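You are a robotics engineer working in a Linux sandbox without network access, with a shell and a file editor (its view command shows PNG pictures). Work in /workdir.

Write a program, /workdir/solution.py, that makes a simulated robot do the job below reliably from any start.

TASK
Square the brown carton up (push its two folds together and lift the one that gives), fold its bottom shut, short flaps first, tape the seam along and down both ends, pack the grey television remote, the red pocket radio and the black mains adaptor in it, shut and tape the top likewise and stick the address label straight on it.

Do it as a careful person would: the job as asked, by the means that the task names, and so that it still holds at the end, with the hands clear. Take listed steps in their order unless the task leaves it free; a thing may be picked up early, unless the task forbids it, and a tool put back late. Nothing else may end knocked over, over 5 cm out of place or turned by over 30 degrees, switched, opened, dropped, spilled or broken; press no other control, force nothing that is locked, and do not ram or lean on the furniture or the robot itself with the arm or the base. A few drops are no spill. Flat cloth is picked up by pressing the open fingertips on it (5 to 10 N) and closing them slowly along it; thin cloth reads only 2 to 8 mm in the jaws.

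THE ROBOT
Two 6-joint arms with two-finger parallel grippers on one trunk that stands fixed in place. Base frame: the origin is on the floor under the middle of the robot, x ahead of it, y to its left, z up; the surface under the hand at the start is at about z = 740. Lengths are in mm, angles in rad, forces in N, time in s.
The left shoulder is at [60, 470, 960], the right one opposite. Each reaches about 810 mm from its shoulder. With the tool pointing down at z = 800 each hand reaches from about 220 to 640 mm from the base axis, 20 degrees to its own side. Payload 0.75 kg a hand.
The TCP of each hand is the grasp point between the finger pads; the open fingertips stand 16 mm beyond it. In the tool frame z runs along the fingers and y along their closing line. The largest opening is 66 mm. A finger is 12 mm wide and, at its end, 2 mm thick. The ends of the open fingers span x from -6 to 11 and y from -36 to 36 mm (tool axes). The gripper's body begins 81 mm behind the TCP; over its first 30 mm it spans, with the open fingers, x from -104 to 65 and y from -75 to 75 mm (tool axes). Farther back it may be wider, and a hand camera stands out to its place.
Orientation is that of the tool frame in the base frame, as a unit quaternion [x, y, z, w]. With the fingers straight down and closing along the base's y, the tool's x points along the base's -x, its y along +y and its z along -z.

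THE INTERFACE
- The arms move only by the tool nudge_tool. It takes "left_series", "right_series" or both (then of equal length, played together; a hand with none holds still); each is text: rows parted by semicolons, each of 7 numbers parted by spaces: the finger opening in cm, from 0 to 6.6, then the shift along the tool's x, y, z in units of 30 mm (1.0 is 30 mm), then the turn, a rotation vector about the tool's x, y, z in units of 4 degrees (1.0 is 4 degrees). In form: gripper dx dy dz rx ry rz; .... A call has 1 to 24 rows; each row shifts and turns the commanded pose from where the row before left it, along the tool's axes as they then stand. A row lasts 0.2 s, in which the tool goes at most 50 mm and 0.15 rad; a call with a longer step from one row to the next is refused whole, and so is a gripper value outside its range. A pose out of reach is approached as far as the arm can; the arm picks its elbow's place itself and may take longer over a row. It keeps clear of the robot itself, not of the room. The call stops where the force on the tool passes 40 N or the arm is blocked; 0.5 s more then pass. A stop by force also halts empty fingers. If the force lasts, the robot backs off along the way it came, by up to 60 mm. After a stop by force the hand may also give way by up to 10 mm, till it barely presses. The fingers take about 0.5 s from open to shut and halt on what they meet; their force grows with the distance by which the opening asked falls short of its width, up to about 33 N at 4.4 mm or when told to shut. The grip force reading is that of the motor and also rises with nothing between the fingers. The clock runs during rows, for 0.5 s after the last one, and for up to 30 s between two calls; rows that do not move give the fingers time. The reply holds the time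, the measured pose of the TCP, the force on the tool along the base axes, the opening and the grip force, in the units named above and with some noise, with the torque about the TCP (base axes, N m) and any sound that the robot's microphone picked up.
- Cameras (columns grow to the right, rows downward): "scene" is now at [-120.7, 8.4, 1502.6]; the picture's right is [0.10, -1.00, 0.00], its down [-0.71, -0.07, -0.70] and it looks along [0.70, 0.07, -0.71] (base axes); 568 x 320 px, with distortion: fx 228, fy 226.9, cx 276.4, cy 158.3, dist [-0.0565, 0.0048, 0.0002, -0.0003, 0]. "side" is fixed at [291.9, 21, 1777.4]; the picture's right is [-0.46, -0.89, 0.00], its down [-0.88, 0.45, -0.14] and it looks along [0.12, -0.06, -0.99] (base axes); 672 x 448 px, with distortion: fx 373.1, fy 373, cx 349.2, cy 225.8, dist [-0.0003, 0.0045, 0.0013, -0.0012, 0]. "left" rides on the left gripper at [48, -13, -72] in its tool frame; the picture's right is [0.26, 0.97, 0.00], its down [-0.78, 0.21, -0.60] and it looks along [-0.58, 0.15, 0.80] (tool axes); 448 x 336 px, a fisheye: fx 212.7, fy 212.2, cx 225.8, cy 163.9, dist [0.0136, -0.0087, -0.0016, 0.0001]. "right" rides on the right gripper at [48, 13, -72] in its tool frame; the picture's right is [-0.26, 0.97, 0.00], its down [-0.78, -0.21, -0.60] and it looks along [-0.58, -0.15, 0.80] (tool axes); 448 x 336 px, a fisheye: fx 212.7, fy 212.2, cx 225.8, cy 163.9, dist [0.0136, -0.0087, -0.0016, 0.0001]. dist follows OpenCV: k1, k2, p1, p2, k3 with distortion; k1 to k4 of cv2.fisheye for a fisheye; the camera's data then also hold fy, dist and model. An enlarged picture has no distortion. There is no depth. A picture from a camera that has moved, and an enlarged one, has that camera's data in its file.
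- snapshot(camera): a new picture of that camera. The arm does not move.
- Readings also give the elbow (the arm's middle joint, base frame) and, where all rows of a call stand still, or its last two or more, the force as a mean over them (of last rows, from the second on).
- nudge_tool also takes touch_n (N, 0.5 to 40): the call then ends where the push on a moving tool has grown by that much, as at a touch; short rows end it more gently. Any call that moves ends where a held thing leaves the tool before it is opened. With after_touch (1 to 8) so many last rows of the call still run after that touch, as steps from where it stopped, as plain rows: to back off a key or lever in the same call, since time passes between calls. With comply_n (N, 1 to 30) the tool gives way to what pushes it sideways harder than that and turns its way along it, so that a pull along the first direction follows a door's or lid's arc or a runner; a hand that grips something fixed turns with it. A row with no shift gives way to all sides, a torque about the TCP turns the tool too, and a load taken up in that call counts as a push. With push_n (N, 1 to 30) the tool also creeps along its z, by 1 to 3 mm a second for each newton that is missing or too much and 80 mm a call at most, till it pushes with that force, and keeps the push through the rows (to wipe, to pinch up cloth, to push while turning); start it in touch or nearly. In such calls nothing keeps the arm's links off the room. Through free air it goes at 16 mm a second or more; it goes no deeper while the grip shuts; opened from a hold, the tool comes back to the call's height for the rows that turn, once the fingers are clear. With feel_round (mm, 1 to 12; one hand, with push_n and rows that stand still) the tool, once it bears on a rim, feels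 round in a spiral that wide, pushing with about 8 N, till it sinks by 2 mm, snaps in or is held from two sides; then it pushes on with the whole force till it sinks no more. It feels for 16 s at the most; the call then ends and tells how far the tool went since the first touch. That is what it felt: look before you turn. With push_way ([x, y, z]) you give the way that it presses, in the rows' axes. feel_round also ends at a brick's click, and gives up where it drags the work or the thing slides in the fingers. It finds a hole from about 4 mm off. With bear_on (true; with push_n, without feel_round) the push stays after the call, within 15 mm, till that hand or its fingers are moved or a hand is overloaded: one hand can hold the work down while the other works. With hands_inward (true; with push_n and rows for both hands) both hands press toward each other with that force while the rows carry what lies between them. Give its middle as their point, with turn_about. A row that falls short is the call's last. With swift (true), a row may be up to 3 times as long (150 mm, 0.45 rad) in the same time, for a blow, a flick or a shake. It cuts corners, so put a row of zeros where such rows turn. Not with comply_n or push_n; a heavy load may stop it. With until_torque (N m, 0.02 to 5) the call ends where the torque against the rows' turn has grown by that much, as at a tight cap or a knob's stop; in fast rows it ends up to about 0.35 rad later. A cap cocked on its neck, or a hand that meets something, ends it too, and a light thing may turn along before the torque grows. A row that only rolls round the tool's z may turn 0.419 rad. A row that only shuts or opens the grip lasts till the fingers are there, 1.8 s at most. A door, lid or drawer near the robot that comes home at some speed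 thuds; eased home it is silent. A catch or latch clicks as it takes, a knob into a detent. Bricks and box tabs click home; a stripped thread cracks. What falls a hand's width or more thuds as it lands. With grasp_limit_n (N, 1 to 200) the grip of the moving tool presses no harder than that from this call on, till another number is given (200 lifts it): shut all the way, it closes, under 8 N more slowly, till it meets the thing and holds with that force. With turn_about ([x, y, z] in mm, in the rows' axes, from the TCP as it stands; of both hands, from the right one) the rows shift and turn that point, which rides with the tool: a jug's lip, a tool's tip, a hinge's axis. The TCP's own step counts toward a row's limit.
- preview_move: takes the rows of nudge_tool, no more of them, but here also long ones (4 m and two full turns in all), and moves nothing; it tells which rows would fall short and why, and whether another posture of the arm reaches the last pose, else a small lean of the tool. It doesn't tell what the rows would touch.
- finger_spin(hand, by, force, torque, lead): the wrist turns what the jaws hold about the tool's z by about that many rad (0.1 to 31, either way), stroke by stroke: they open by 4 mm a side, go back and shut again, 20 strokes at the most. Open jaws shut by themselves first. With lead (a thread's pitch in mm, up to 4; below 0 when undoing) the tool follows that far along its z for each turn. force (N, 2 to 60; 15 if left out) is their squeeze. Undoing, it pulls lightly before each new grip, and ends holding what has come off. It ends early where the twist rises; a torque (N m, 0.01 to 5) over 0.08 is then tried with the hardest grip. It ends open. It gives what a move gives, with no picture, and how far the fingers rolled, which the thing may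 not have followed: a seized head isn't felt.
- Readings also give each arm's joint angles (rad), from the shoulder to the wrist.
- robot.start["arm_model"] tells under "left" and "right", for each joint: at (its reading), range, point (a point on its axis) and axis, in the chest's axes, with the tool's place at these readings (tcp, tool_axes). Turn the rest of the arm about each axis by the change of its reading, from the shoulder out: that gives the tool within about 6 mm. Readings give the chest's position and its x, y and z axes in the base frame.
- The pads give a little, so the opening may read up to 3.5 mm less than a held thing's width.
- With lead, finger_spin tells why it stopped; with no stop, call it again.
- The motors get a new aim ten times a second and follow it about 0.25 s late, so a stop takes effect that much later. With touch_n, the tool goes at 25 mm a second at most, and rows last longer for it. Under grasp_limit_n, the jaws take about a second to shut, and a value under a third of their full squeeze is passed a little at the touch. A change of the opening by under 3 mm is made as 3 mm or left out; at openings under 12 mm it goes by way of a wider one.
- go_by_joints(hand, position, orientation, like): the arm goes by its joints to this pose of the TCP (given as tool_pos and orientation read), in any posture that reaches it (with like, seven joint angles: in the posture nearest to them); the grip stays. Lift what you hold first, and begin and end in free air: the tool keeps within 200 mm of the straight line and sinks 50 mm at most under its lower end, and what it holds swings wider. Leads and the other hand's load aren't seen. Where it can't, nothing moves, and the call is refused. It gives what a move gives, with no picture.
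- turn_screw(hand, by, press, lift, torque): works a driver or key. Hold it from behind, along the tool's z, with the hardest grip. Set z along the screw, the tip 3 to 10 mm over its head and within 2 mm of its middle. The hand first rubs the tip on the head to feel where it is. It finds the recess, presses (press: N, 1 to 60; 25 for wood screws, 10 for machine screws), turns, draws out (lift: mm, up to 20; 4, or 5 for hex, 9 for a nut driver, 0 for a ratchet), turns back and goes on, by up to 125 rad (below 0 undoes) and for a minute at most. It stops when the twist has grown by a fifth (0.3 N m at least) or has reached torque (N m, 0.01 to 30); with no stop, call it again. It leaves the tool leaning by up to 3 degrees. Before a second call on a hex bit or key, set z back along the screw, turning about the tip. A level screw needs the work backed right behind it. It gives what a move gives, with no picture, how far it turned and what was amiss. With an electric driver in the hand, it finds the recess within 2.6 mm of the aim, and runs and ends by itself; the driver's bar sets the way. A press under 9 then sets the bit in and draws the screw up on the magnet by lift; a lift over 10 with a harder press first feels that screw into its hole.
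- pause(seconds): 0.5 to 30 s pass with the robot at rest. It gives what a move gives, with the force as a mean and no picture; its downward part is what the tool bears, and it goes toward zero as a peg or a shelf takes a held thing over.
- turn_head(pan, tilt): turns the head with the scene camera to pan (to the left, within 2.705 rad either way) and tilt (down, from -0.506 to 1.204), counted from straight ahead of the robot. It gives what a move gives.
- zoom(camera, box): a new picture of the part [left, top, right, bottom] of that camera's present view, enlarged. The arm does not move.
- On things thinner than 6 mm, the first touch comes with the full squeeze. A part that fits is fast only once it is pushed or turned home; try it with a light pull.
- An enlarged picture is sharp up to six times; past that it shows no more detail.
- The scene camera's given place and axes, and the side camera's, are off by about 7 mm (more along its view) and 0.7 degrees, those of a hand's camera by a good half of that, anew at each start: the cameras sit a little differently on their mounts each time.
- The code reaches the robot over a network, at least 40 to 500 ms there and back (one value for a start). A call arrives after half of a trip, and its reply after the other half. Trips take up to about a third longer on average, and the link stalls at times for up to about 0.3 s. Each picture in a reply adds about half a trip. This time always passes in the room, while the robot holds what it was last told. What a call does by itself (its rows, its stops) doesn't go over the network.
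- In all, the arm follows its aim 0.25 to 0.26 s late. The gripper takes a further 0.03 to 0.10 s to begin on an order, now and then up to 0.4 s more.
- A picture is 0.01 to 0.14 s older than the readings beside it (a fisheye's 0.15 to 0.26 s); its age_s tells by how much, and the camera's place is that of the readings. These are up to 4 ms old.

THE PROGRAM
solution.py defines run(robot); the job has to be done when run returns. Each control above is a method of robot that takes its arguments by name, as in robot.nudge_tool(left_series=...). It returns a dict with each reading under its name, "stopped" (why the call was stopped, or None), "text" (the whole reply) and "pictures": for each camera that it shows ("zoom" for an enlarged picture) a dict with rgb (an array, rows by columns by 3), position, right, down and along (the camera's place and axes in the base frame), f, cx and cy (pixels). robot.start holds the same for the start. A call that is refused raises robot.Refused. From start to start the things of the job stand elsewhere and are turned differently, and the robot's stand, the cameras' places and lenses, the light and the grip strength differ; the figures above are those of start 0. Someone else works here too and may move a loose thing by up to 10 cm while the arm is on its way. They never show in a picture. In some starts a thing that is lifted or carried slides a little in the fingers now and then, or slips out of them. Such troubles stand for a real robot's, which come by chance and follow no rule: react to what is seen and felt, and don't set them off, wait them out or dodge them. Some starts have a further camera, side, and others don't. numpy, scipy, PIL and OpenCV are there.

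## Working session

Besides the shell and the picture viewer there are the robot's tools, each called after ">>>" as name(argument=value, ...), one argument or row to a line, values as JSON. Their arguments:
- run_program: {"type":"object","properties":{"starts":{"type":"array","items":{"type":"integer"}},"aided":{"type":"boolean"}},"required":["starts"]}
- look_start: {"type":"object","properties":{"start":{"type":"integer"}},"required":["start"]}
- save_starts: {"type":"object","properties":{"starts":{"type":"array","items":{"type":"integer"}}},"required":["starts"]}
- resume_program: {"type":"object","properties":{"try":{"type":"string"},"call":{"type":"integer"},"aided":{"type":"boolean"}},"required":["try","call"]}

Start 0 reads:
time_s: 0.0
left_tool_pos: [317.0, 158.6, 1061.6]
left_orientation: [0.0, 1.0, 0.005, -0.004]
left_ft_force: [-0.3, 0.0, 1.1]
left_wrist_torque: [0.03, 0.02, 0.02]
left_width: 65.9
left_grip_force: 0.0
left_joint angles: [0.881, 0.161, 0.0, 1.361, 0.0, 1.632, 0.88]
left_elbow: [127.8, 388.2, 1247.0]
right_tool_pos: [377.5, -179.6, 995.9]
right_orientation: [-0.001, 1.0, -0.003, -0.005]
right_ft_force: [0.0, 0.2, 0.1]
right_wrist_torque: [-0.03, 0.06, 0.0]
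right_width: 65.9
right_grip_force: 0.0
right_joint angles: [0.74, 0.262, 0.0, 1.438, 0.002, 1.454, 0.738]
right_elbow: [159.9, -379.1, 1234.2]
chest position: [0.1, 0.1, 960.1]
chest axes: [[1.0, 0.0004, 0.0], [-0.0004, 1.0, 0.0], [0.0, 0.0, 1.0]]
head pan, tilt: [0.098, 0.792]
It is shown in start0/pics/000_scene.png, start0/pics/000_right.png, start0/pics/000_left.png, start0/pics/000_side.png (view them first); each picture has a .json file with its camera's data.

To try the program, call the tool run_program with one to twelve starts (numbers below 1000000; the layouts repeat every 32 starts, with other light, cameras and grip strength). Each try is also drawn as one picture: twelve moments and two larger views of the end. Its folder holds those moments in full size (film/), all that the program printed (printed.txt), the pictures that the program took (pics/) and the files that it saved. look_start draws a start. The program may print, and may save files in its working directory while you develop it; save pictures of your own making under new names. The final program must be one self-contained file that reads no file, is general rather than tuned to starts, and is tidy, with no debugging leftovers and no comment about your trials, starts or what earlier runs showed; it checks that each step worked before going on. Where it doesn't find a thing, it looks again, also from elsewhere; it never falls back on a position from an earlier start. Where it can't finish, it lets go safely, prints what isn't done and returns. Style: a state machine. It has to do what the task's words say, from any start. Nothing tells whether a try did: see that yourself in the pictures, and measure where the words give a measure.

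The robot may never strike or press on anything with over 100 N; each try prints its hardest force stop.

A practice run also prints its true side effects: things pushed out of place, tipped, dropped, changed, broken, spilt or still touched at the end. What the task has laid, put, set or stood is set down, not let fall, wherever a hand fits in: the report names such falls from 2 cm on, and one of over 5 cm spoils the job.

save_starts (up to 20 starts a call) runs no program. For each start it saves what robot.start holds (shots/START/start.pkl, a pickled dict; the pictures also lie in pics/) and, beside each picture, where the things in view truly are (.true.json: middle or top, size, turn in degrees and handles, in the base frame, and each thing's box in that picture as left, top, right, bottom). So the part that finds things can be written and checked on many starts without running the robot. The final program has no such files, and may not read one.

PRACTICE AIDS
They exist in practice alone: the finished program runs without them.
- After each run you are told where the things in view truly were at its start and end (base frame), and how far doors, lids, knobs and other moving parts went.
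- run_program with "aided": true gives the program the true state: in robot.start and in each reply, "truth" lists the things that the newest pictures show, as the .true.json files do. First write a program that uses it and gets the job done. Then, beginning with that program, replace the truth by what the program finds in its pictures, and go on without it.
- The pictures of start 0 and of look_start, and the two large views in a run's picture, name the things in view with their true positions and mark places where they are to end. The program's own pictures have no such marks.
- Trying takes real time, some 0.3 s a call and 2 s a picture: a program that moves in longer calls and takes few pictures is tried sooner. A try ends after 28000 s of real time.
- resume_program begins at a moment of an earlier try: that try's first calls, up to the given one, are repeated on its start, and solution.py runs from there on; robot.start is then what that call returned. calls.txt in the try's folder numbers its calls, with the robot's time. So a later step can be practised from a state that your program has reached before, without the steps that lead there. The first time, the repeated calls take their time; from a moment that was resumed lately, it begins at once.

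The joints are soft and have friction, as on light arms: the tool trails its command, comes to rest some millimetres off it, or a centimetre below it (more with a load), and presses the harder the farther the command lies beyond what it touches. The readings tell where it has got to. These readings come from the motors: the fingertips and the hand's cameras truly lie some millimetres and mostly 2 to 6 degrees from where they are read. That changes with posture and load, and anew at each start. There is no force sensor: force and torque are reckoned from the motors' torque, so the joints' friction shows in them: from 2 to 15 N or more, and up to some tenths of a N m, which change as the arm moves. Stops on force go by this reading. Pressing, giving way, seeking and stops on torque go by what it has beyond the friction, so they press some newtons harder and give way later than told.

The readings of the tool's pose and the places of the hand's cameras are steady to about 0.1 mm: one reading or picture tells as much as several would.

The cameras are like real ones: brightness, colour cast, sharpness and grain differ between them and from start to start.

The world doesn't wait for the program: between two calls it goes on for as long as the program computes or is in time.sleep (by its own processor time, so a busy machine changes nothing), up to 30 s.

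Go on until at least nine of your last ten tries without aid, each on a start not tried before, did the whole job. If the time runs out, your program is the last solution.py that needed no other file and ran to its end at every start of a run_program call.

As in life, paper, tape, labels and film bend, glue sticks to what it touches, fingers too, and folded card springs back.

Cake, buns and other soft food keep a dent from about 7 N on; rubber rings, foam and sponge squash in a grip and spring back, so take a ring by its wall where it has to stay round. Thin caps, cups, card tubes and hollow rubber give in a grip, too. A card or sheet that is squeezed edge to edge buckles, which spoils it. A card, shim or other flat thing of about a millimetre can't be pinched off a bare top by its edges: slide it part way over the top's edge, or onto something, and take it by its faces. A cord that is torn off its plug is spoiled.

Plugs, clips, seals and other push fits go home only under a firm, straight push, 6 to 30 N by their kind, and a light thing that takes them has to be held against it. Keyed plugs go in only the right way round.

```bash
cd /workdir; ls -laR . | head -50; cat start0/pics/*.json; nproc; free -g; python3 -V
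```

```text
.:
total 16
drwxr-xr-x  4 agent agent 4096 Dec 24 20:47 .
drwxr-xr-x 22 root  root  4096 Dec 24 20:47 ..
drwxr-xr-x  2 agent agent 4096 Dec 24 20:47 pics
drwxr-xr-x  3 agent agent 4096 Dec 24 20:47 start0

./pics:
total 8
drwxr-xr-x 2 agent agent 4096 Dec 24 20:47 .
drwxr-xr-x 4 agent agent 4096 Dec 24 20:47 ..

./start0:
total 12
drwxr-xr-x 3 agent agent 4096 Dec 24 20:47 .
drwxr-xr-x 4 agent agent 4096 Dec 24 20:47 ..
drwxr-xr-x 2 agent agent 4096 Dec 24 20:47 pics

./start0/pics:
total 1140
drwxr-xr-x 2 agent agent   4096 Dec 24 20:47 .
drwxr-xr-x 3 agent agent   4096 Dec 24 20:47 ..
-rw-r--r-- 1 agent agent    273 Jan  1  1970 000_left.json
-rw-r--r-- 1 agent agent 246406 Jan  1  1970 000_left.png
-rw-r--r-- 1 agent agent    276 Jan  1  1970 000_right.json
-rw-r--r-- 1 agent agent 214562 Jan  1  1970 000_right.png
-rw-r--r-- 1 agent agent    273 Jan  1  1970 000_scene.json
-rw-r--r-- 1 agent agent 259423 Jan  1  1970 000_scene.png
-rw-r--r-- 1 agent agent    274 Jan  1  1970 000_side.json
-rw-r--r-- 1 agent agent 411342 Jan  1  1970 000_side.png
{"position": [268.3, 144.8, 1133.6], "right": [-0.2553, 0.9668, 0.0106], "down": [0.7802, 0.1995, 0.5929], "along": [0.5711, 0.1596, -0.8052], "f": 212.7, "cx": 225.8, "cy": 163.9, "fy": 212.2, "dist": [0.0136, -0.0087, -0.0016, 0.0001], "model": "fisheye", "age_s": 0.169}{"position": [330.0, -166.1, 1069.3], "right": [0.2555, 0.9667, -0.0107], "down": [0.7817, -0.2001, 0.5908], "along": [0.5689, -0.1594, -0.8068], "f": 212.7, "cx": 225.8, "cy": 163.9, "fy": 212.2, "dist": [0.0136, -0.0087, -0.0016, 0.0001], "model": "fisheye", "age_s": 0.165}{"position": [-120.7, 8.4, 1502.6], "right": [0.0984, -0.9951, 0.0], "down": [-0.7085, -0.0701, -0.7022], "along": [0.6988, 0.0691, -0.712], "f": 228.0, "cx": 276.4, "cy": 158.3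, "fy": 226.9, "dist": [-0.0565, 0.0048, 0.0002, -0.0003, 0], "model": "radial", "age_s": 0.027}{"position": [291.9, 21.0, 1777.4], "right": [-0.4552, -0.8904, 0.0], "down": [-0.8822, 0.451, -0.1352], "along": [0.1204, -0.0615, -0.9908], "f": 373.1, "cx": 349.2, "cy": 225.8, "fy": 373.0, "dist": [-0.0003, 0.0045, 0.0013, -0.0012, 0], "model": "radial", "age_s": 0.077}2
               total        used        free      shared  buff/cache   available
Mem:               3           0           3           0           0           3
Swap:              0           0           0
Python 3.13.15
```

View /workdir/start0/pics/000_scene.png

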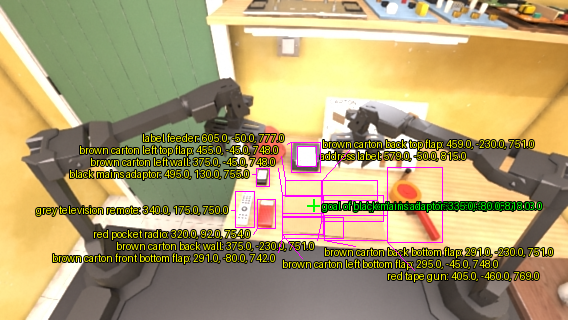

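View /workdir/start0/pics/000_side.png

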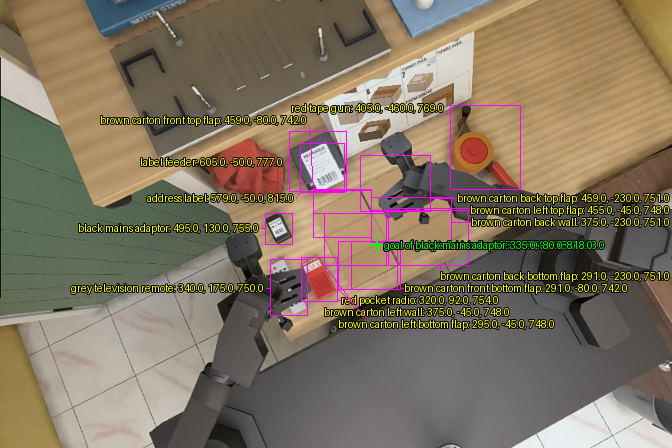

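View /workdir/start0/pics/000_left.png

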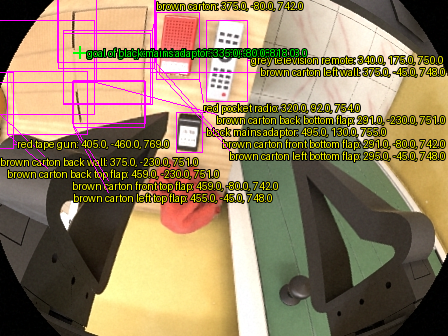

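View /workdir/start0/pics/000_right.png

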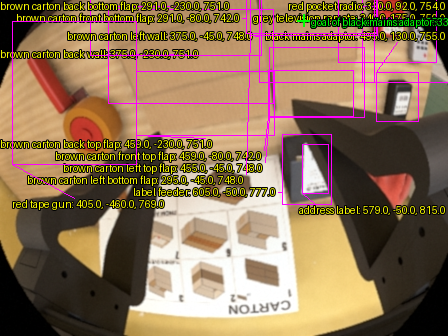

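>>> save_starts(
  starts=[0,1,2,3,4,5,6,7,8,9,10,11,12,13,14,15],
)

```text
shots/0: start.pkl, pics/000_scene.true.json, pics/000_right.true.json, pics/000_left.true.json, pics/000_side.true.json
shots/1: start.pkl, pics/000_scene.true.json, pics/000_right.true.json, pics/000_left.true.json, pics/000_side.true.json
shots/2: start.pkl, pics/000_scene.true.json, pics/000_right.true.json, pics/000_left.true.json, pics/000_side.true.json
shots/3: start.pkl, pics/000_scene.true.json, pics/000_right.true.json, pics/000_left.true.json, pics/000_side.true.json
shots/4: start.pkl, pics/000_scene.true.json, pics/000_right.true.json, pics/000_left.true.json, pics/000_side.true.json
shots/5: start.pkl, pics/000_scene.true.json, pics/000_right.true.json, pics/000_left.true.json, pics/000_side.true.json
shots/6: start.pkl, pics/000_scene.true.json, pics/000_right.true.json, pics/000_left.true.json, pics/000_side.true.json
shots/7: start.pkl, pics/000_scene.true.json, pics/000_right.true.json, pics/000_left.true.json, pics/000_side.true.json
shots/8: start.pkl, pics/000_scene.true.json, pics/000_right.true.json, pics/000_left.true.json, pics/000_side.true.json
shots/9: start.pkl, pics/000_scene.true.json, pics/000_right.true.json, pics/000_left.true.json, pics/000_side.true.json
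shots/10: start.pkl, pics/000_scene.true.json, pics/000_right.true.json, pics/000_left.true.json, pics/000_side.true.json
shots/11: start.pkl, pics/000_scene.true.json, pics/000_right.true.json, pics/000_left.true.json, pics/000_side.true.json
shots/12: start.pkl, pics/000_scene.true.json, pics/000_right.true.json, pics/000_left.true.json, pics/000_side.true.json
shots/13: start.pkl, pics/000_scene.true.json, pics/000_right.true.json, pics/000_left.true.json, pics/000_side.true.json
shots/14: start.pkl, pics/000_scene.true.json, pics/000_right.true.json, pics/000_left.true.json, pics/000_side.true.json
shots/15: start.pkl, pics/000_scene.true.json, pics/000_right.true.json, pics/000_left.true.json, pics/000_side.true.json
```

>>> save_starts(
  starts=[16,17,18,19,20,21,22,23,24,25,26,27,28,29,30,31],
)

```text
shots/16: start.pkl, pics/000_scene.true.json, pics/000_right.true.json, pics/000_left.true.json, pics/000_side.true.json
shots/17: start.pkl, pics/000_scene.true.json, pics/000_right.true.json, pics/000_left.true.json, pics/000_side.true.json
shots/18: start.pkl, pics/000_scene.true.json, pics/000_right.true.json, pics/000_left.true.json, pics/000_side.true.json
shots/19: start.pkl, pics/000_scene.true.json, pics/000_right.true.json, pics/000_left.true.json, pics/000_side.true.json
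shots/20: start.pkl, pics/000_scene.true.json, pics/000_right.true.json, pics/000_left.true.json, pics/000_side.true.json
shots/21: start.pkl, pics/000_scene.true.json, pics/000_right.true.json, pics/000_left.true.json, pics/000_side.true.json
shots/22: start.pkl, pics/000_scene.true.json, pics/000_right.true.json, pics/000_left.true.json, pics/000_side.true.json
shots/23: start.pkl, pics/000_scene.true.json, pics/000_right.true.json, pics/000_left.true.json, pics/000_side.true.json
shots/24: start.pkl, pics/000_scene.true.json, pics/000_right.true.json, pics/000_left.true.json, pics/000_side.true.json
shots/25: start.pkl, pics/000_scene.true.json, pics/000_right.true.json, pics/000_left.true.json, pics/000_side.true.json
shots/26: start.pkl, pics/000_scene.true.json, pics/000_right.true.json, pics/000_left.true.json, pics/000_side.true.json
shots/27: start.pkl, pics/000_scene.true.json, pics/000_right.true.json, pics/000_left.true.json, pics/000_side.true.json
shots/28: start.pkl, pics/000_scene.true.json, pics/000_right.true.json, pics/000_left.true.json, pics/000_side.true.json
shots/29: start.pkl, pics/000_scene.true.json, pics/000_right.true.json, pics/000_left.true.json, pics/000_side.true.json
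shots/30: start.pkl, pics/000_scene.true.json, pics/000_right.true.json, pics/000_left.true.json, pics/000_side.true.json
shots/31: start.pkl, pics/000_scene.true.json, pics/000_right.true.json, pics/000_left.true.json, pics/000_side.true.json
```

```bash
cd /workdir; ls shots/0 shots/0/pics; cat shots/0/pics/000_side.true.json; echo; python3 -c "
import pickle
s=pickle.load(open('shots/0/start.pkl','rb'))
for k,v in s.items():
    if k=='pictures':
        for c,p in v.items():
            print(c,{a:(b if a!='rgb' else b.shape) for a,b in p.items()})
    else: print(k,':',v)
"; pip list 2>/dev/null
```

```text
shots/0:
pics
start.pkl

shots/0/pics:
000_left.json
000_left.png
000_left.true.json
000_right.json
000_right.png
000_right.true.json
000_scene.json
000_scene.png
000_scene.true.json
000_side.json
000_side.png
000_side.true.json
{"time_s": 0.0, "things": [{"name": "brown carton", "centre": [375.0, -80.0, 742.0], "size": [220.0, 91.0, 4.0], "yaw": -90.0, "tilt": 0, "foot_top_z": [740.0, 743.0]}, {"name": "grey television remote", "centre": [340.0, 175.0, 750.0], "size": [44.0, 150.0, 20.0], "yaw": -90.0, "tilt": 0, "foot_top_z": [740.0, 760.0], "box": [270, 259, 307, 315]}, {"name": "brown carton inside", "top": [335.0, -80.0, 818.0], "size": [208.0, 138.0], "yaw": -90.0}, {"name": "red pocket radio", "centre": [320.0, 92.0, 754.0], "size": [56.0, 105.0, 28.0], "yaw": -90.0, "tilt": 0, "foot_top_z": [740.0, 768.0], "box": [301, 257, 337, 301]}, {"name": "black mains adaptor", "centre": [495.0, 130.0, 755.0], "size": [46.0, 76.0, 30.0], "yaw": -90.0, "tilt": 0, "foot_top_z": [740.0, 770.0], "box": [265, 213, 292, 244]}, {"name": "address label", "centre": [579.0, -50.0, 815.0], "size": [76.0, 114.0, 0.0], "yaw": -90.0, "tilt": 0, "foot_top_z": [814.0, 816.0], "box":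 [300, 143, 344, 192]}, {"name": "brown carton back wall", "centre": [375.0, -230.0, 751.0], "moves": "turns", "axis": [-1.0, 0.0, 0.0], "pivot": [375.0, -340.0, 749.0], "now": 178.0, "shut_open": [90.0, 0.0], "box": [371, 197, 451, 242]}, {"name": "brown carton back top flap", "centre": [459.0, -230.0, 751.0], "handles": [[489.0, -230.0, 751.0]], "moves": "turns", "axis": [0.0, 1.0, 0.0], "pivot": [421.0, -230.0, 751.0], "now": 0.0, "shut_open": [90.0, 0.0], "box": [360, 155, 430, 211]}, {"name": "brown carton back bottom flap", "centre": [291.0, -230.0, 751.0], "handles": [[262.0, -265.0, 751.0]], "moves": "turns", "axis": [0.0, -1.0, 0.0], "pivot": [329.0, -230.0, 751.0], "now": 0.0, "shut_open": [90.0, 0.0], "box": [388, 208, 468, 265]}, {"name": "brown carton left wall", "centre": [375.0, -45.0, 748.0], "moves": "turns", "axis": [-1.0, 0.0, 0.0], "pivot": [375.0, -120.0, 749.0], "now": 2.0, "shut_open": [90.0, 0.0], "box": [324, 213, 386, 265]}, {"name": "brown carton front top flap", "centre": [459.0, -80.0, 742.0], "handles": [[489.0, -80.0, 742.0]], "moves": "turns", "axis": [0.0, -1.0, 0.0], "pivot": [421.0, -80.0, 742.0], "now": 0.0, "shut_open": [90.0, 0.0], "box": [313, 189, 371, 213]}, {"name": "brown carton front bottom flap", "centre": [291.0, -80.0, 742.0], "handles": [[261.0, -44.0, 742.0]], "moves": "turns", "axis": [0.0, 1.0, 0.0], "pivot": [329.0, -80.0, 742.0], "now": 0.0, "shut_open": [90.0, 0.0], "box": [351, 241, 400, 289]}, {"name": "brown carton left top flap", "centre": [455.0, -45.0, 748.0], "handles": [[485.0, -45.0, 748.0]], "moves": "turns", "axis": [0.0, 1.0, -0.03], "pivot": [417.0, -45.0, 748.0], "now": 0.0, "shut_open": [90.0, 0.0], "box": [313, 190, 371, 237]}, {"name": "brown carton left bottom flap", "centre": [295.0, -45.0, 748.0],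 "handles": [[265.0, -69.0, 749.0]], "moves": "turns", "axis": [0.0, -1.0, 0.03], "pivot": [333.0, -45.0, 748.0], "now": 0.0, "shut_open": [90.0, 0.0], "box": [338, 241, 397, 289]}, {"name": "label feeder", "centre": [605.0, -50.0, 777.0], "size": [120.0, 118.0, 75.0], "yaw": -90.0, "tilt": 0, "foot_top_z": [740.0, 815.0], "box": [289, 131, 346, 191]}, {"name": "red tape gun", "centre": [405.0, -460.0, 769.0], "size": [307.0, 125.0, 58.0], "yaw": 10.0, "tilt": 0, "foot_top_z": [740.0, 798.0], "handles": [[316.0, -493.0, 769.0]], "box": [450, 105, 520, 189]}]}
stopped : None
text : time_s: 0.0
left_tool_pos: [317.0, 158.6, 1061.6]
left_orientation: [0.0, 1.0, 0.005, -0.004]
left_ft_force: [-0.3, 0.0, 1.1]
left_wrist_torque: [0.03, 0.02, 0.02]
left_width: 65.9
left_grip_force: 0.0
left_joint angles: [0.881, 0.161, 0.0, 1.361, 0.0, 1.632, 0.88]
left_elbow: [127.8, 388.2, 1247.0]
right_tool_pos: [377.5, -179.6, 995.9]
right_orientation: [-0.001, 1.0, -0.003, -0.005]
right_ft_force: [0.0, 0.2, 0.1]
right_wrist_torque: [-0.03, 0.06, 0.0]
right_width: 65.9
right_grip_force: 0.0
right_joint angles: [0.74, 0.262, 0.0, 1.438, 0.002, 1.454, 0.738]
right_elbow: [159.9, -379.1, 1234.2]
chest position: [0.1, 0.1, 960.1]
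chest axes: [[1.0, 0.0004, 0.0], [-0.0004, 1.0, 0.0], [0.0, 0.0, 1.0]]
head pan, tilt: [0.098, 0.792]
time_s : 0.0
left_tool_pos : [317.0, 158.6, 1061.6]
left_orientation : [0.0, 1.0, 0.005, -0.004]
left_ft_force : [-0.3, 0.0, 1.1]
left_wrist_torque : [0.03, 0.02, 0.02]
left_width : 65.9
left_grip_force : 0.0
left_joint angles : [0.881, 0.161, 0.0, 1.361, 0.0, 1.632, 0.88]
left_elbow : [127.8, 388.2, 1247.0]
right_tool_pos : [377.5, -179.6, 995.9]
right_orientation : [-0.001, 1.0, -0.003, -0.005]
right_ft_force : [0.0, 0.2, 0.1]
right_wrist_torque : [-0.03, 0.06, 0.0]
right_width : 65.9
right_grip_force : 0.0
right_joint angles : [0.74, 0.262, 0.0, 1.438, 0.002, 1.454, 0.738]
right_elbow : [159.9, -379.1, 1234.2]
chest position : [0.1, 0.1, 960.1]
chest axes : [[1.0, 0.0004, 0.0], [-0.0004, 1.0, 0.0], [0.0, 0.0, 1.0]]
head pan, tilt : [0.098, 0.792]
scene {'position': array([-120.7,    8.4, 1502.6]), 'right': array([ 0.0984, -0.9951,  0.    ]), 'down': array([-0.7085, -0.0701, -0.7022]), 'along': array([ 0.6988,  0.0691, -0.712 ]), 'f': 228.0, 'cx': 276.4, 'cy': 158.3, 'fy': 226.9, 'dist': array([-0.0565,  0.0048,  0.0002, -0.0003,  0.    ]), 'model': 'radial', 'age_s': 0.027, 'rgb': (320, 568, 3)}
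right {'position': array([ 330. , -166.1, 1069.3]), 'right': array([ 0.2555,  0.9667, -0.0107]), 'down': array([ 0.7817, -0.2001,  0.5908]), 'along': array([ 0.5689, -0.1594, -0.8068]), 'f': 212.7, 'cx': 225.8, 'cy': 163.9, 'fy': 212.2, 'dist': array([ 0.0136, -0.0087, -0.0016,  0.0001]), 'model': 'fisheye', 'age_s': 0.165, 'rgb': (336, 448, 3)}
left {'position': array([ 268.3,  144.8, 1133.6]), 'right': array([-0.2553,  0.9668,  0.0106]), 'down': array([0.7802, 0.1995, 0.5929]), 'along': array([ 0.5711,  0.1596, -0.8052]), 'f': 212.7, 'cx': 225.8, 'cy': 163.9, 'fy': 212.2, 'dist': array([ 0.0136, -0.0087, -0.0016,  0.0001]), 'model': 'fisheye', 'age_s': 0.169, 'rgb': (336, 448, 3)}
side {'position': array([ 291.9,   21. , 1777.4]), 'right': array([-0.4552, -0.8904,  0.    ]), 'down': array([-0.8822,  0.451 , -0.1352]), 'along': array([ 0.1204, -0.0615, -0.9908]), 'f': 373.1, 'cx': 349.2, 'cy': 225.8, 'fy': 373.0, 'dist': array([-0.0003,  0.0045,  0.0013, -0.0012,  0.    ]), 'model': 'radial', 'age_s': 0.077, 'rgb': (448, 672, 3)}
arm_model : {'left': {'at': [0.88104, 0.16074, 0.0, 1.36083, -0.00017, 1.63258, 0.87982], 'range': [[-3.05433, 3.05433], [-1.81514, 1.22173], [0.0, 0.0], [0.03491, 3.10669], [-3.05433, 3.05433], [-1.8326, 2.19911], [-3.05433, 3.05433]], 'point': [[60.0, 470.0, -48.0], [60.0, 470.0, 0.0], [60.0, 470.0, 0.0], [128.0, 387.6, 286.6], [255.1, 233.5, 296.4], [318.6, 156.4, 301.3], [317.8, 157.5, 196.6]], 'axis': [[0.0, 0.0, -1.0], [0.7714, 0.6363, 0.0], [0.0, 0.0, 0.0], [0.7714, 0.6363, 0.0], [-0.6355, 0.7705, -0.0491], [0.7714, 0.6363, 0.0001], [0.0079, -0.0098, 0.9999]], 'slides': [False, False, False, False, False, False, False], 'tcp': [317.1, 158.4, 101.6], 'tool_axes': [[-1.0, 0.0005, 0.0071], [0.0006, 1.0, 0.0098], [-0.0071, 0.0098, -0.9999]]},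 'right': {'at': [0.73985, 0.2618, 0.0, 1.4385, 0.0014, 1.45438, 0.73827], 'range': [[-3.05433, 3.05433], [-1.81514, 1.22173], [0.0, 0.0], [0.03491, 3.10669], [-3.05433, 3.05433], [-1.8326, 2.19911], [-3.05433, 3.05433]], 'point': [[60.0, -470.0, -48.1], [60.0, -470.0, 0.0], [60.0, -470.0, 0.0], [159.8, -378.9, 274.4], [306.3, -245.2, 248.6], [379.5, -178.3, 235.7], [378.4, -179.1, 130.9]], 'axis': [[0.0, 0.0, 1.0], [-0.6742, 0.7386, 0.0], [0.0, 0.0, 0.0], [-0.6742, 0.7386, 0.0], [0.7324, 0.6686, -0.1291], [-0.6741, 0.7387, 0.0014], [-0.0106, -0.0077, -0.9999]], 'slides': [False, False, False, False, False, False, False], 'tcp': [377.5, -179.8, 35.9], 'tool_axes': [[-1.0, -0.0005, 0.0098], [-0.0006, 1.0, -0.0077], [-0.0098, -0.0077, -0.9999]]}}
```

```bash
cd /workdir; python3 -c "
import json,pickle
for i in range(32):
    s=pickle.load(open(f'shots/{i}/start.pkl','rb'))
    T={}
    for c in s['pictures']:
        for t in json.load(open(f'shots/{i}/pics/000_{c}.true.json'))['things']:
            T[t['name']]=t
    print(i, list(s['pictures']), s['head pan, tilt'], s['chest position'], s['left_tool_pos'], s['right_tool_pos'])
    for n,t in T.items():
        if 'size' in t: print('    ',n,t.get('centre',t.get('top')),t['size'],t['yaw'],t.get('foot_top_z'),t.get('handles',''))
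" > summary.txt; head -100 summary.txt
```

```text
0 ['scene', 'right', 'left', 'side'] [0.098, 0.792] [0.1, 0.1, 960.1] [317.0, 158.6, 1061.6] [377.5, -179.6, 995.9]
     brown carton [375.0, -80.0, 742.0] [220.0, 91.0, 4.0] -90.0 [740.0, 743.0] 
     grey television remote [340.0, 175.0, 750.0] [44.0, 150.0, 20.0] -90.0 [740.0, 760.0] 
     brown carton inside [335.0, -80.0, 818.0] [208.0, 138.0] -90.0 None 
     red pocket radio [320.0, 92.0, 754.0] [56.0, 105.0, 28.0] -90.0 [740.0, 768.0] 
     black mains adaptor [495.0, 130.0, 755.0] [46.0, 76.0, 30.0] -90.0 [740.0, 770.0] 
     address label [579.0, -50.0, 815.0] [76.0, 114.0, 0.0] -90.0 [814.0, 816.0] 
     label feeder [605.0, -50.0, 777.0] [120.0, 118.0, 75.0] -90.0 [740.0, 815.0] 
     red tape gun [405.0, -460.0, 769.0] [307.0, 125.0, 58.0] 10.0 [740.0, 798.0] [[316.0, -493.0, 769.0]]
1 ['scene', 'right', 'left', 'side'] [-0.075, 0.714] [-0.1, 0.1, 960.0] [338.3, 105.4, 987.9] [365.3, -203.3, 1050.1]
     brown carton [477.0, -202.0, 742.0] [220.0, 91.0, 4.0] -92.0 [740.0, 743.0] 
     grey television remote [407.0, 142.0, 750.0] [44.0, 150.0, 20.0] 93.0 [740.0, 760.0] 
     brown carton inside [437.0, -201.0, 818.0] [208.0, 138.0] -92.0 None 
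     red pocket radio [424.0, 43.0, 754.0] [56.0, 105.0, 28.0] -76.0 [740.0, 768.0] 
     black mains adaptor [537.0, 67.0, 755.0] [46.0, 76.0, 30.0] -88.0 [740.0, 770.0] 
     address label [653.0, -79.0, 815.0] [76.0, 114.0, 0.0] -97.0 [814.0, 816.0] 
     white spinner cap [595.0, -264.0, 1378.0] [24.0, 24.0, 21.0] -90.0 [1368.0, 1389.0] 
2 ['scene', 'right', 'left', 'side'] [-0.394, 0.986] [-0.1, -0.0, 960.0] [323.3, 144.2, 1065.9] [311.8, -168.0, 1047.2]
     brown carton [422.0, -144.0, 742.0] [220.0, 91.0, 4.0] -103.0 [740.0, 743.0] 
     grey television remote [343.0, 180.0, 750.0] [44.0, 150.0, 20.0] -81.0 [740.0, 760.0] 
     brown carton inside [383.0, -135.0, 818.0] [208.0, 138.0] -103.0 None 
     red pocket radio [372.0, 88.0, 754.0] [56.0, 105.0, 28.0] 79.0 [740.0, 768.0] 
     black mains adaptor [520.0, 129.0, 755.0] [46.0, 76.0, 30.0] -57.0 [740.0, 770.0] 
     address label [604.0, -33.0, 815.0] [76.0, 114.0, 0.0] -86.0 [814.0, 816.0] 
     label feeder [630.0, -31.0, 777.0] [120.0, 118.0, 75.0] -86.0 [740.0, 815.0] 
3 ['scene', 'right', 'left', 'side'] [0.271, 0.812] [0.1, -0.2, 959.9] [278.0, 82.9, 1052.2] [374.8, -186.2, 1022.2]
     brown carton [473.0, -105.0, 742.0] [220.0, 91.0, 4.0] -103.0 [740.0, 743.0] 
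     grey television remote [417.0, 143.0, 750.0] [44.0, 150.0, 20.0] -85.0 [740.0, 760.0] 
     brown carton inside [435.0, -96.0, 818.0] [208.0, 138.0] -103.0 None 
     red pocket radio [316.0, 44.0, 754.0] [56.0, 105.0, 28.0] -55.0 [740.0, 768.0] 
     black mains adaptor [553.0, 102.0, 755.0] [46.0, 76.0, 30.0] -99.0 [740.0, 770.0] 
     address label [649.0, -82.0, 815.0] [76.0, 114.0, 0.0] -97.0 [814.0, 816.0] 
     label feeder [675.0, -85.0, 777.0] [120.0, 118.0, 75.0] -97.0 [740.0, 815.0] 
4 ['scene', 'right', 'left', 'side'] [-0.408, 0.731] [-0.2, 0.2, 960.0] [344.9, 79.2, 1015.0] [364.6, -205.0, 1019.1]
     grey television remote [452.0, 122.0, 750.0] [44.0, 150.0, 20.0] -91.0 [740.0, 760.0] 
     brown carton inside [445.0, -155.0, 818.0] [208.0, 138.0] -83.0 None 
     red pocket radio [473.0, 46.0, 754.0] [56.0, 105.0, 28.0] -102.0 [740.0, 768.0] 
     black mains adaptor [596.0, 50.0, 755.0] [46.0, 76.0, 30.0] -72.0 [740.0, 770.0] 
     address label [661.0, -90.0, 815.0] [76.0, 114.0, 0.0] -89.0 [814.0, 816.0] 
     red tape gun [494.0, -485.0, 769.0] [307.0, 125.0, 58.0] 8.0 [740.0, 798.0] [[404.0, -515.0, 769.0]]
5 ['scene', 'right', 'left', 'side'] [-0.021, 0.792] [0.0, -0.0, 960.1] [284.9, 54.2, 1054.3] [411.7, -290.9, 982.3]
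     brown carton [451.0, -193.0, 742.0] [220.0, 91.0, 4.0] -102.0 [740.0, 743.0] 
     grey television remote [375.0, 76.0, 750.0] [44.0, 150.0, 20.0] -89.0 [740.0, 760.0] 
     brown carton inside [412.0, -184.0, 818.0] [208.0, 138.0] -102.0 None 
     red pocket radio [346.0, -6.0, 754.0] [56.0, 105.0, 28.0] 73.0 [740.0, 768.0] 
     black mains adaptor [569.0, 22.0, 755.0] [46.0, 76.0, 30.0] -122.0 [740.0, 770.0] 
     address label [627.0, -134.0, 815.0] [76.0, 114.0, 0.0] -89.0 [814.0, 816.0] 
     red tape gun [448.0, -531.0, 769.0] [307.0, 125.0, 58.0] 3.0 [740.0, 798.0] [[355.0, -553.0, 769.0]]
6 ['scene', 'right', 'left', 'side'] [-0.365, 0.796] [0.0, 0.0, 959.9] [344.8, 80.0, 1025.2] [353.8, -223.0, 1015.2]
     grey television remote [426.0, 89.0, 750.0] [44.0, 150.0, 20.0] 80.0 [740.0, 760.0] 
     brown carton inside [483.0, -220.0, 818.0] [208.0, 138.0] -89.0 None 
     red pocket radio [387.0, -11.0, 754.0] [56.0, 105.0, 28.0] -62.0 [740.0, 768.0] 
     black mains adaptor [614.0, 48.0, 755.0] [46.0, 76.0, 30.0] -89.0 [740.0, 770.0] 
     address label [680.0, -143.0, 815.0] [76.0, 114.0, 0.0] -76.0 [814.0, 816.0] 
     label feeder [705.0, -137.0, 777.0] [120.0, 118.0, 75.0] -76.0 [740.0, 815.0] 
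7 ['scene', 'right', 'left', 'side'] [-0.199, 0.738] [0.0, -0.0, 959.9] [269.5, 107.9, 1074.6] [336.4, -109.5, 1008.2]
     brown carton [433.0, -87.0, 742.0] [220.0, 91.0, 4.0] -79.0 [740.0, 743.0] 
     grey television remote [381.0, 180.0, 750.0] [44.0, 150.0, 20.0] 84.0 [740.0, 760.0] 
     brown carton inside [394.0, -94.0, 818.0] [208.0, 138.0] -79.0 None 
     red pocket radio [326.0, 81.0, 754.0] [56.0, 105.0, 28.0] -87.0 [740.0, 768.0] 
     black mains adaptor [565.0, 110.0, 755.0] [46.0, 76.0, 30.0] -96.0 [740.0, 770.0] 
     address label [613.0, -33.0, 815.0] [76.0, 114.0, 0.0] -100.0 [814.0, 816.0] 
     label feeder [639.0, -38.0, 777.0] [120.0, 118.0, 75.0] -100.0 [740.0, 815.0] 
8 ['scene', 'right', 'left', 'side'] [0.197, 1.035] [0.2, 0.0, 959.9] [338.4, 105.5, 1043.2] [368.8, -198.1, 1026.7]
     brown carton [457.0, -168.0, 742.0] [220.0, 91.0, 4.0] -76.0 [740.0, 743.0] 
     grey television remote [369.0, 126.0, 750.0] [44.0, 150.0, 20.0] -92.0 [740.0, 760.0] 
     brown carton inside [418.0, -177.0, 818.0] [208.0, 138.0] -76.0 None 
     red pocket radio [408.0, 39.0, 754.0] [56.0, 105.0, 28.0] -96.0 [740.0, 768.0] 
     black mains adaptor [562.0, 104.0, 755.0] [46.0, 76.0, 30.0] -114.0 [740.0, 770.0] 
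     address label [631.0, -95.0, 815.0] [76.0, 114.0, 0.0] -91.0 [814.0, 816.0] 
9 ['scene', 'right', 'left', 'side'] [-0.204, 0.869] [-0.0, -0.1, 960.1] [370.8, 192.9, 999.8] [364.9, -205.0, 1008.8]
     brown carton [383.0, -106.0, 742.0] [220.0, 91.0, 4.0] -83.0 [740.0, 743.0] 
     grey television remote [340.0, 175.0, 750.0] [44.0, 150.0, 20.0] -90.0 [740.0, 760.0] 
     brown carton inside [344.0, -111.0, 818.0] [208.0, 138.0] -83.0 None 
     red pocket radio [357.0, 93.0, 754.0] [56.0, 105.0, 28.0] -104.0 [740.0, 768.0] 
     black mains adaptor [541.0, 152.0, 755.0] [46.0, 76.0, 30.0] -108.0 [740.0, 770.0] 
     address label [588.0, -39.0, 815.0] [76.0, 114.0, 0.0] -82.0 [814.0, 816.0] 
     red tape gun [404.0, -466.0, 769.0] [307.0, 125.0, 58.0] 13.0 [740.0, 798.0] [[317.0, -504.0, 769.0]]
     label feeder [614.0, -36.0, 777.0] [120.0, 118.0, 75.0] -82.0 [740.0, 815.0] 
10 ['scene', 'right', 'left', 'side'] [0.063, 0.731] [0.1, -0.0, 960.1] [286.5, 46.0, 1064.3] [381.4, -264.3, 1000.1]
     grey television remote [456.0, 78.0, 750.0] [44.0, 150.0, 20.0] -86.0 [740.0, 760.0] 
     brown carton inside [439.0, -248.0, 818.0] [208.0, 138.0] -68.0 None 
     red pocket radio [383.0, -16.0, 754.0] [56.0, 105.0, 28.0] -91.0 [740.0, 768.0] 
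     black mains adaptor [601.0, 52.0, 755.0] [46.0, 76.0, 30.0] -84.0 [740.0, 770.0] 
     address label [659.0, -134.0, 815.0] [76.0, 114.0, 0.0] -90.0 [814.0, 816.0] 
11 ['scene', 'right', 'left', 'side'] [-0.178, 0.92] [-0.1, -0.0, 960.0] [339.6, 102.2, 1047.4] [331.4, -124.9, 1044.1]
     grey television remote [340.0, 175.0, 750.0] [44.0, 150.0, 20.0] -90.0 [740.0, 760.0] 
     brown carton inside [350.0, -91.0, 818.0] [208.0, 138.0] -95.0 None 
     red pocket radio [337.0, 90.0, 754.0] [56.0, 105.0, 28.0] -82.0 [740.0, 768.0] 
     black mains adaptor [495.0, 130.0, 755.0] [46.0, 76.0, 30.0] -90.0 [740.0, 770.0] 
     address label [579.0, -50.0, 815.0] [76.0, 114.0, 0.0] -90.0 [814.0, 816.0] 
     label feeder [605.0, -50.0, 777.0] [120.0, 118.0, 75.0] -90.0 [740.0, 815.0] 
     steel test chassis [580.0, 0.0, 1391.0] [300.0, 150.0, 62.0] -90.0 [1360.0, 1422.0] 
     red tape gun [405.0, -460.0, 769.0] [307.0, 125.0, 58.0] 10.0 [740.0, 798.0] [[316.0, -493.0, 769.0]]
12 ['scene', 'right', 'left', 'side'] [0.288, 0.96] [-0.1, 0.1, 960.0] [263.9, 120.8, 1077.1] [263.1, -122.0, 1069.2]
     brown carton [466.0, -95.0, 742.0] [220.0, 91.0, 4.0] -84.0 [740.0, 743.0] 
     grey television remote [357.0, 114.0, 750.0] [44.0, 150.0, 20.0] -92.0 [740.0, 760.0] 
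     brown carton inside [426.0, -99.0, 818.0] [208.0, 138.0] -84.0 None 
     red pocket radio [337.0, 37.0, 754.0] [56.0, 105.0, 28.0] -86.0 [740.0, 768.0] 
     black mains adaptor [541.0, 74.0, 755.0] [46.0, 76.0, 30.0] -116.0 [740.0, 770.0] 
```

```bash
cd /workdir; grep -E "^[0-9]" summary.txt | cut -c1-70; grep "carton inside" summary.txt; grep "tape gun" summary.txt; grep "address label" summary.txt;  cat summary.txt | grep -v -E "^[0-9]" | sed 's/\[.*//' | sort | uniq -c
```

```text
0 ['scene', 'right', 'left', 'side'] [0.098, 0.792] [0.1, 0.1, 960.1] 
1 ['scene', 'right', 'left', 'side'] [-0.075, 0.714] [-0.1, 0.1, 960.0
2 ['scene', 'right', 'left', 'side'] [-0.394, 0.986] [-0.1, -0.0, 960.
3 ['scene', 'right', 'left', 'side'] [0.271, 0.812] [0.1, -0.2, 959.9]
4 ['scene', 'right', 'left', 'side'] [-0.408, 0.731] [-0.2, 0.2, 960.0
5 ['scene', 'right', 'left', 'side'] [-0.021, 0.792] [0.0, -0.0, 960.1
6 ['scene', 'right', 'left', 'side'] [-0.365, 0.796] [0.0, 0.0, 959.9]
7 ['scene', 'right', 'left', 'side'] [-0.199, 0.738] [0.0, -0.0, 959.9
8 ['scene', 'right', 'left', 'side'] [0.197, 1.035] [0.2, 0.0, 959.9] 
9 ['scene', 'right', 'left', 'side'] [-0.204, 0.869] [-0.0, -0.1, 960.
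10 ['scene', 'right', 'left', 'side'] [0.063, 0.731] [0.1, -0.0, 960.1
11 ['scene', 'right', 'left', 'side'] [-0.178, 0.92] [-0.1, -0.0, 960.
12 ['scene', 'right', 'left', 'side'] [0.288, 0.96] [-0.1, 0.1, 960.0]
13 ['scene', 'right', 'left', 'side'] [0.037, 0.721] [0.0, 0.0, 960.1]
14 ['scene', 'right', 'left', 'side'] [-0.089, 0.817] [0.2, 0.1, 960.0
15 ['scene', 'right', 'left', 'side'] [-0.438, 0.962] [-0.0, -0.1, 960
16 ['scene', 'right', 'left', 'side'] [-0.276, 0.904] [0.0, -0.2, 960.
17 ['scene', 'right', 'left', 'side'] [-0.031, 0.745] [0.0, -0.1, 960.
18 ['scene', 'right', 'left', 'side'] [-0.239, 1.072] [0.1, 0.2, 959.9
19 ['scene', 'right', 'left', 'side'] [0.283, 1.011] [-0.1, 0.2, 959.9
20 ['scene', 'right', 'left', 'side'] [0.229, 1.005] [0.1, -0.3, 959.9
21 ['scene', 'right', 'left', 'side'] [-0.031, 1.04] [0.0, 0.1, 960.1]
22 ['scene', 'right', 'left', 'side'] [-0.035, 0.993] [0.0, -0.0, 960.
23 ['scene', 'right', 'left', 'side'] [-0.592, 1.012] [-0.0, -0.0, 960
24 ['scene', 'right', 'left', 'side'] [-0.01, 0.913] [0.1, 0.0, 960.1]
25 ['scene', 'right', 'left', 'side'] [0.262, 0.752] [0.1, 0.1, 959.9]
26 ['scene', 'right', 'left', 'side'] [-0.346, 0.819] [0.1, -0.1, 959.
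27 ['scene', 'right', 'left', 'side'] [-0.22, 1.03] [0.0, -0.0, 960.1]
28 ['scene', 'right', 'left', 'side'] [-0.115, 0.866] [0.1, -0.1, 960.
29 ['scene', 'right', 'left', 'side'] [-0.374, 0.915] [-0.2, 0.0, 960.
30 ['scene', 'right', 'left', 'side'] [-0.445, 0.927] [0.0, -0.1, 960.
31 ['scene', 'right', 'left', 'side'] [-0.265, 0.984] [0.2, 0.0, 960.1
     brown carton inside [335.0, -80.0, 818.0] [208.0, 138.0] -90.0 None 
     brown carton inside [437.0, -201.0, 818.0] [208.0, 138.0] -92.0 None 
     brown carton inside [383.0, -135.0, 818.0] [208.0, 138.0] -103.0 None 
     brown carton inside [435.0, -96.0, 818.0] [208.0, 138.0] -103.0 None 
     brown carton inside [445.0, -155.0, 818.0] [208.0, 138.0] -83.0 None 
     brown carton inside [412.0, -184.0, 818.0] [208.0, 138.0] -102.0 None 
     brown carton inside [483.0, -220.0, 818.0] [208.0, 138.0] -89.0 None 
     brown carton inside [394.0, -94.0, 818.0] [208.0, 138.0] -79.0 None 
     brown carton inside [418.0, -177.0, 818.0] [208.0, 138.0] -76.0 None 
     brown carton inside [344.0, -111.0, 818.0] [208.0, 138.0] -83.0 None 
     brown carton inside [439.0, -248.0, 818.0] [208.0, 138.0] -68.0 None 
     brown carton inside [350.0, -91.0, 818.0] [208.0, 138.0] -95.0 None 
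     brown carton inside [426.0, -99.0, 818.0] [208.0, 138.0] -84.0 None 
     brown carton inside [343.0, -132.0, 818.0] [208.0, 138.0] -88.0 None 
     brown carton inside [393.0, -117.0, 818.0] [208.0, 138.0] -84.0 None 
     brown carton inside [400.0, -166.0, 818.0] [208.0, 138.0] -81.0 None 
     brown carton inside [387.0, -139.0, 818.0] [208.0, 138.0] -87.0 None 
     brown carton inside [416.0, -143.0, 818.0] [208.0, 138.0] -78.0 None 
     brown carton inside [373.0, -101.0, 818.0] [208.0, 138.0] -104.0 None 
     brown carton inside [374.0, -75.0, 818.0] [208.0, 138.0] -105.0 None 
     brown carton inside [349.0, -115.0, 818.0] [208.0, 138.0] -84.0 None 
     brown carton inside [387.0, -285.0, 818.0] [208.0, 138.0] -83.0 None 
     brown carton inside [382.0, -157.0, 818.0] [208.0, 138.0] -87.0 None 
     brown carton inside [385.0, -230.0, 818.0] [208.0, 138.0] -90.0 None 
     brown carton inside [444.0, -142.0, 818.0] [208.0, 138.0] -107.0 None 
     brown carton inside [407.0, -170.0, 818.0] [208.0, 138.0] -104.0 None 
     brown carton inside [419.0, -159.0, 818.0] [208.0, 138.0] -87.0 None 
     brown carton inside [385.0, -130.0, 818.0] [208.0, 138.0] -90.0 None 
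     brown carton inside [385.0, -130.0, 818.0] [208.0, 138.0] -90.0 None 
     brown carton inside [385.0, -130.0, 818.0] [208.0, 138.0] -90.0 None 
     brown carton inside [385.0, -130.0, 818.0] [208.0, 138.0] -90.0 None 
     brown carton inside [385.0, -130.0, 818.0] [208.0, 138.0] -90.0 None 
     red tape gun [405.0, -460.0, 769.0] [307.0, 125.0, 58.0] 10.0 [740.0, 798.0] [[316.0, -493.0, 769.0]]
     red tape gun [494.0, -485.0, 769.0] [307.0, 125.0, 58.0] 8.0 [740.0, 798.0] [[404.0, -515.0, 769.0]]
     red tape gun [448.0, -531.0, 769.0] [307.0, 125.0, 58.0] 3.0 [740.0, 798.0] [[355.0, -553.0, 769.0]]
     red tape gun [404.0, -466.0, 769.0] [307.0, 125.0, 58.0] 13.0 [740.0, 798.0] [[317.0, -504.0, 769.0]]
     red tape gun [405.0, -460.0, 769.0] [307.0, 125.0, 58.0] 10.0 [740.0, 798.0] [[316.0, -493.0, 769.0]]
     red tape gun [454.0, -435.0, 769.0] [307.0, 125.0, 58.0] 6.0 [740.0, 798.0] [[363.0, -462.0, 769.0]]
     red tape gun [444.0, -504.0, 769.0] [307.0, 125.0, 58.0] 17.0 [740.0, 798.0] [[359.0, -548.0, 769.0]]
     red tape gun [456.0, -469.0, 769.0] [307.0, 125.0, 58.0] 17.0 [740.0, 798.0] [[371.0, -513.0, 769.0]]
     red tape gun [397.0, -486.0, 769.0] [307.0, 125.0, 58.0] 18.0 [740.0, 798.0] [[314.0, -532.0, 769.0]]
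     red tape gun [500.0, -515.0, 769.0] [307.0, 125.0, 58.0] 6.0 [740.0, 798.0] [[409.0, -543.0, 769.0]]
     red tape gun [449.0, -491.0, 769.0] [307.0, 125.0, 58.0] 18.0 [740.0, 798.0] [[365.0, -536.0, 769.0]]
     red tape gun [455.0, -510.0, 769.0] [307.0, 125.0, 58.0] 10.0 [740.0, 798.0] [[366.0, -543.0, 769.0]]
     red tape gun [455.0, -510.0, 769.0] [307.0, 125.0, 58.0] 10.0 [740.0, 798.0] [[366.0, -543.0, 769.0]]
     address label [579.0, -50.0, 815.0] [76.0, 114.0, 0.0] -90.0 [814.0, 816.0] 
     address label [653.0, -79.0, 815.0] [76.0, 114.0, 0.0] -97.0 [814.0, 816.0] 
     address label [604.0, -33.0, 815.0] [76.0, 114.0, 0.0] -86.0 [814.0, 816.0] 
     address label [649.0, -82.0, 815.0] [76.0, 114.0, 0.0] -97.0 [814.0, 816.0] 
     address label [661.0, -90.0, 815.0] [76.0, 114.0, 0.0] -89.0 [814.0, 816.0] 
     address label [627.0, -134.0, 815.0] [76.0, 114.0, 0.0] -89.0 [814.0, 816.0] 
     address label [680.0, -143.0, 815.0] [76.0, 114.0, 0.0] -76.0 [814.0, 816.0] 
     address label [613.0, -33.0, 815.0] [76.0, 114.0, 0.0] -100.0 [814.0, 816.0] 
     address label [631.0, -95.0, 815.0] [76.0, 114.0, 0.0] -91.0 [814.0, 816.0] 
     address label [588.0, -39.0, 815.0] [76.0, 114.0, 0.0] -82.0 [814.0, 816.0] 
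     address label [659.0, -134.0, 815.0] [76.0, 114.0, 0.0] -90.0 [814.0, 816.0] 
     address label [579.0, -50.0, 815.0] [76.0, 114.0, 0.0] -90.0 [814.0, 816.0] 
     address label [625.0, -92.0, 815.0] [76.0, 114.0, 0.0] -83.0 [814.0, 816.0] 
     address label [629.0, -100.0, 815.0] [76.0, 114.0, 0.0] -90.0 [814.0, 816.0] 
     address label [610.0, -36.0, 815.0] [76.0, 114.0, 0.0] -98.0 [814.0, 816.0] 
     address label [641.0, -92.0, 815.0] [76.0, 114.0, 0.0] -87.0 [814.0, 816.0] 
     address label [640.0, -77.0, 815.0] [76.0, 114.0, 0.0] -88.0 [814.0, 816.0] 
     address label [615.0, -89.0, 815.0] [76.0, 114.0, 0.0] -95.0 [814.0, 816.0] 
     address label [582.0, -47.0, 815.0] [76.0, 114.0, 0.0] -87.0 [814.0, 816.0] 
     address label [596.0, -45.0, 815.0] [76.0, 114.0, 0.0] -81.0 [814.0, 816.0] 
     address label [588.0, -43.0, 815.0] [76.0, 114.0, 0.0] -85.0 [814.0, 816.0] 
     address label [640.0, -193.0, 815.0] [76.0, 114.0, 0.0] -90.0 [814.0, 816.0] 
     address label [642.0, -84.0, 815.0] [76.0, 114.0, 0.0] -94.0 [814.0, 816.0] 
     address label [629.0, -200.0, 815.0] [76.0, 114.0, 0.0] -90.0 [814.0, 816.0] 
     address label [656.0, -87.0, 815.0] [76.0, 114.0, 0.0] -81.0 [814.0, 816.0] 
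     address label [622.0, -89.0, 815.0] [76.0, 114.0, 0.0] -83.0 [814.0, 816.0] 
     address label [627.0, -91.0, 815.0] [76.0, 114.0, 0.0] -84.0 [814.0, 816.0] 
     address label [618.0, -95.0, 815.0] [76.0, 114.0, 0.0] -90.0 [814.0, 816.0] 
     address label [629.0, -100.0, 815.0] [76.0, 114.0, 0.0] -90.0 [814.0, 816.0] 
     address label [629.0, -100.0, 815.0] [76.0, 114.0, 0.0] -90.0 [814.0, 816.0] 
     address label [629.0, -100.0, 815.0] [76.0, 114.0, 0.0] -90.0 [814.0, 816.0] 
     address label [629.0, -100.0, 815.0] [76.0, 114.0, 0.0] -90.0 [814.0, 816.0] 
     32      address label 
     32      black mains adaptor 
     24      brown carton 
     32      brown carton inside 
     32      grey television remote 
     18      label feeder 
     32      red pocket radio 
     13      red tape gun 
      1      steel test chassis 
      2      white spinner cap 
```

```bash
cd /workdir; python3 -c "
import pickle
from PIL import Image
ims=[]
for i in [0,1,2,3]:
    s=pickle.load(open(f'shots/{i}/start.pkl','rb'))
    ims.append(Image.fromarray(s['pictures']['side']['rgb']))
W=Image.new('RGB',(672*2,448*2))
for k,im in enumerate(ims): W.paste(im,((k%2)*672,(k//2)*448))
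W.save('m.png')
"
```

```text
(no output)
```

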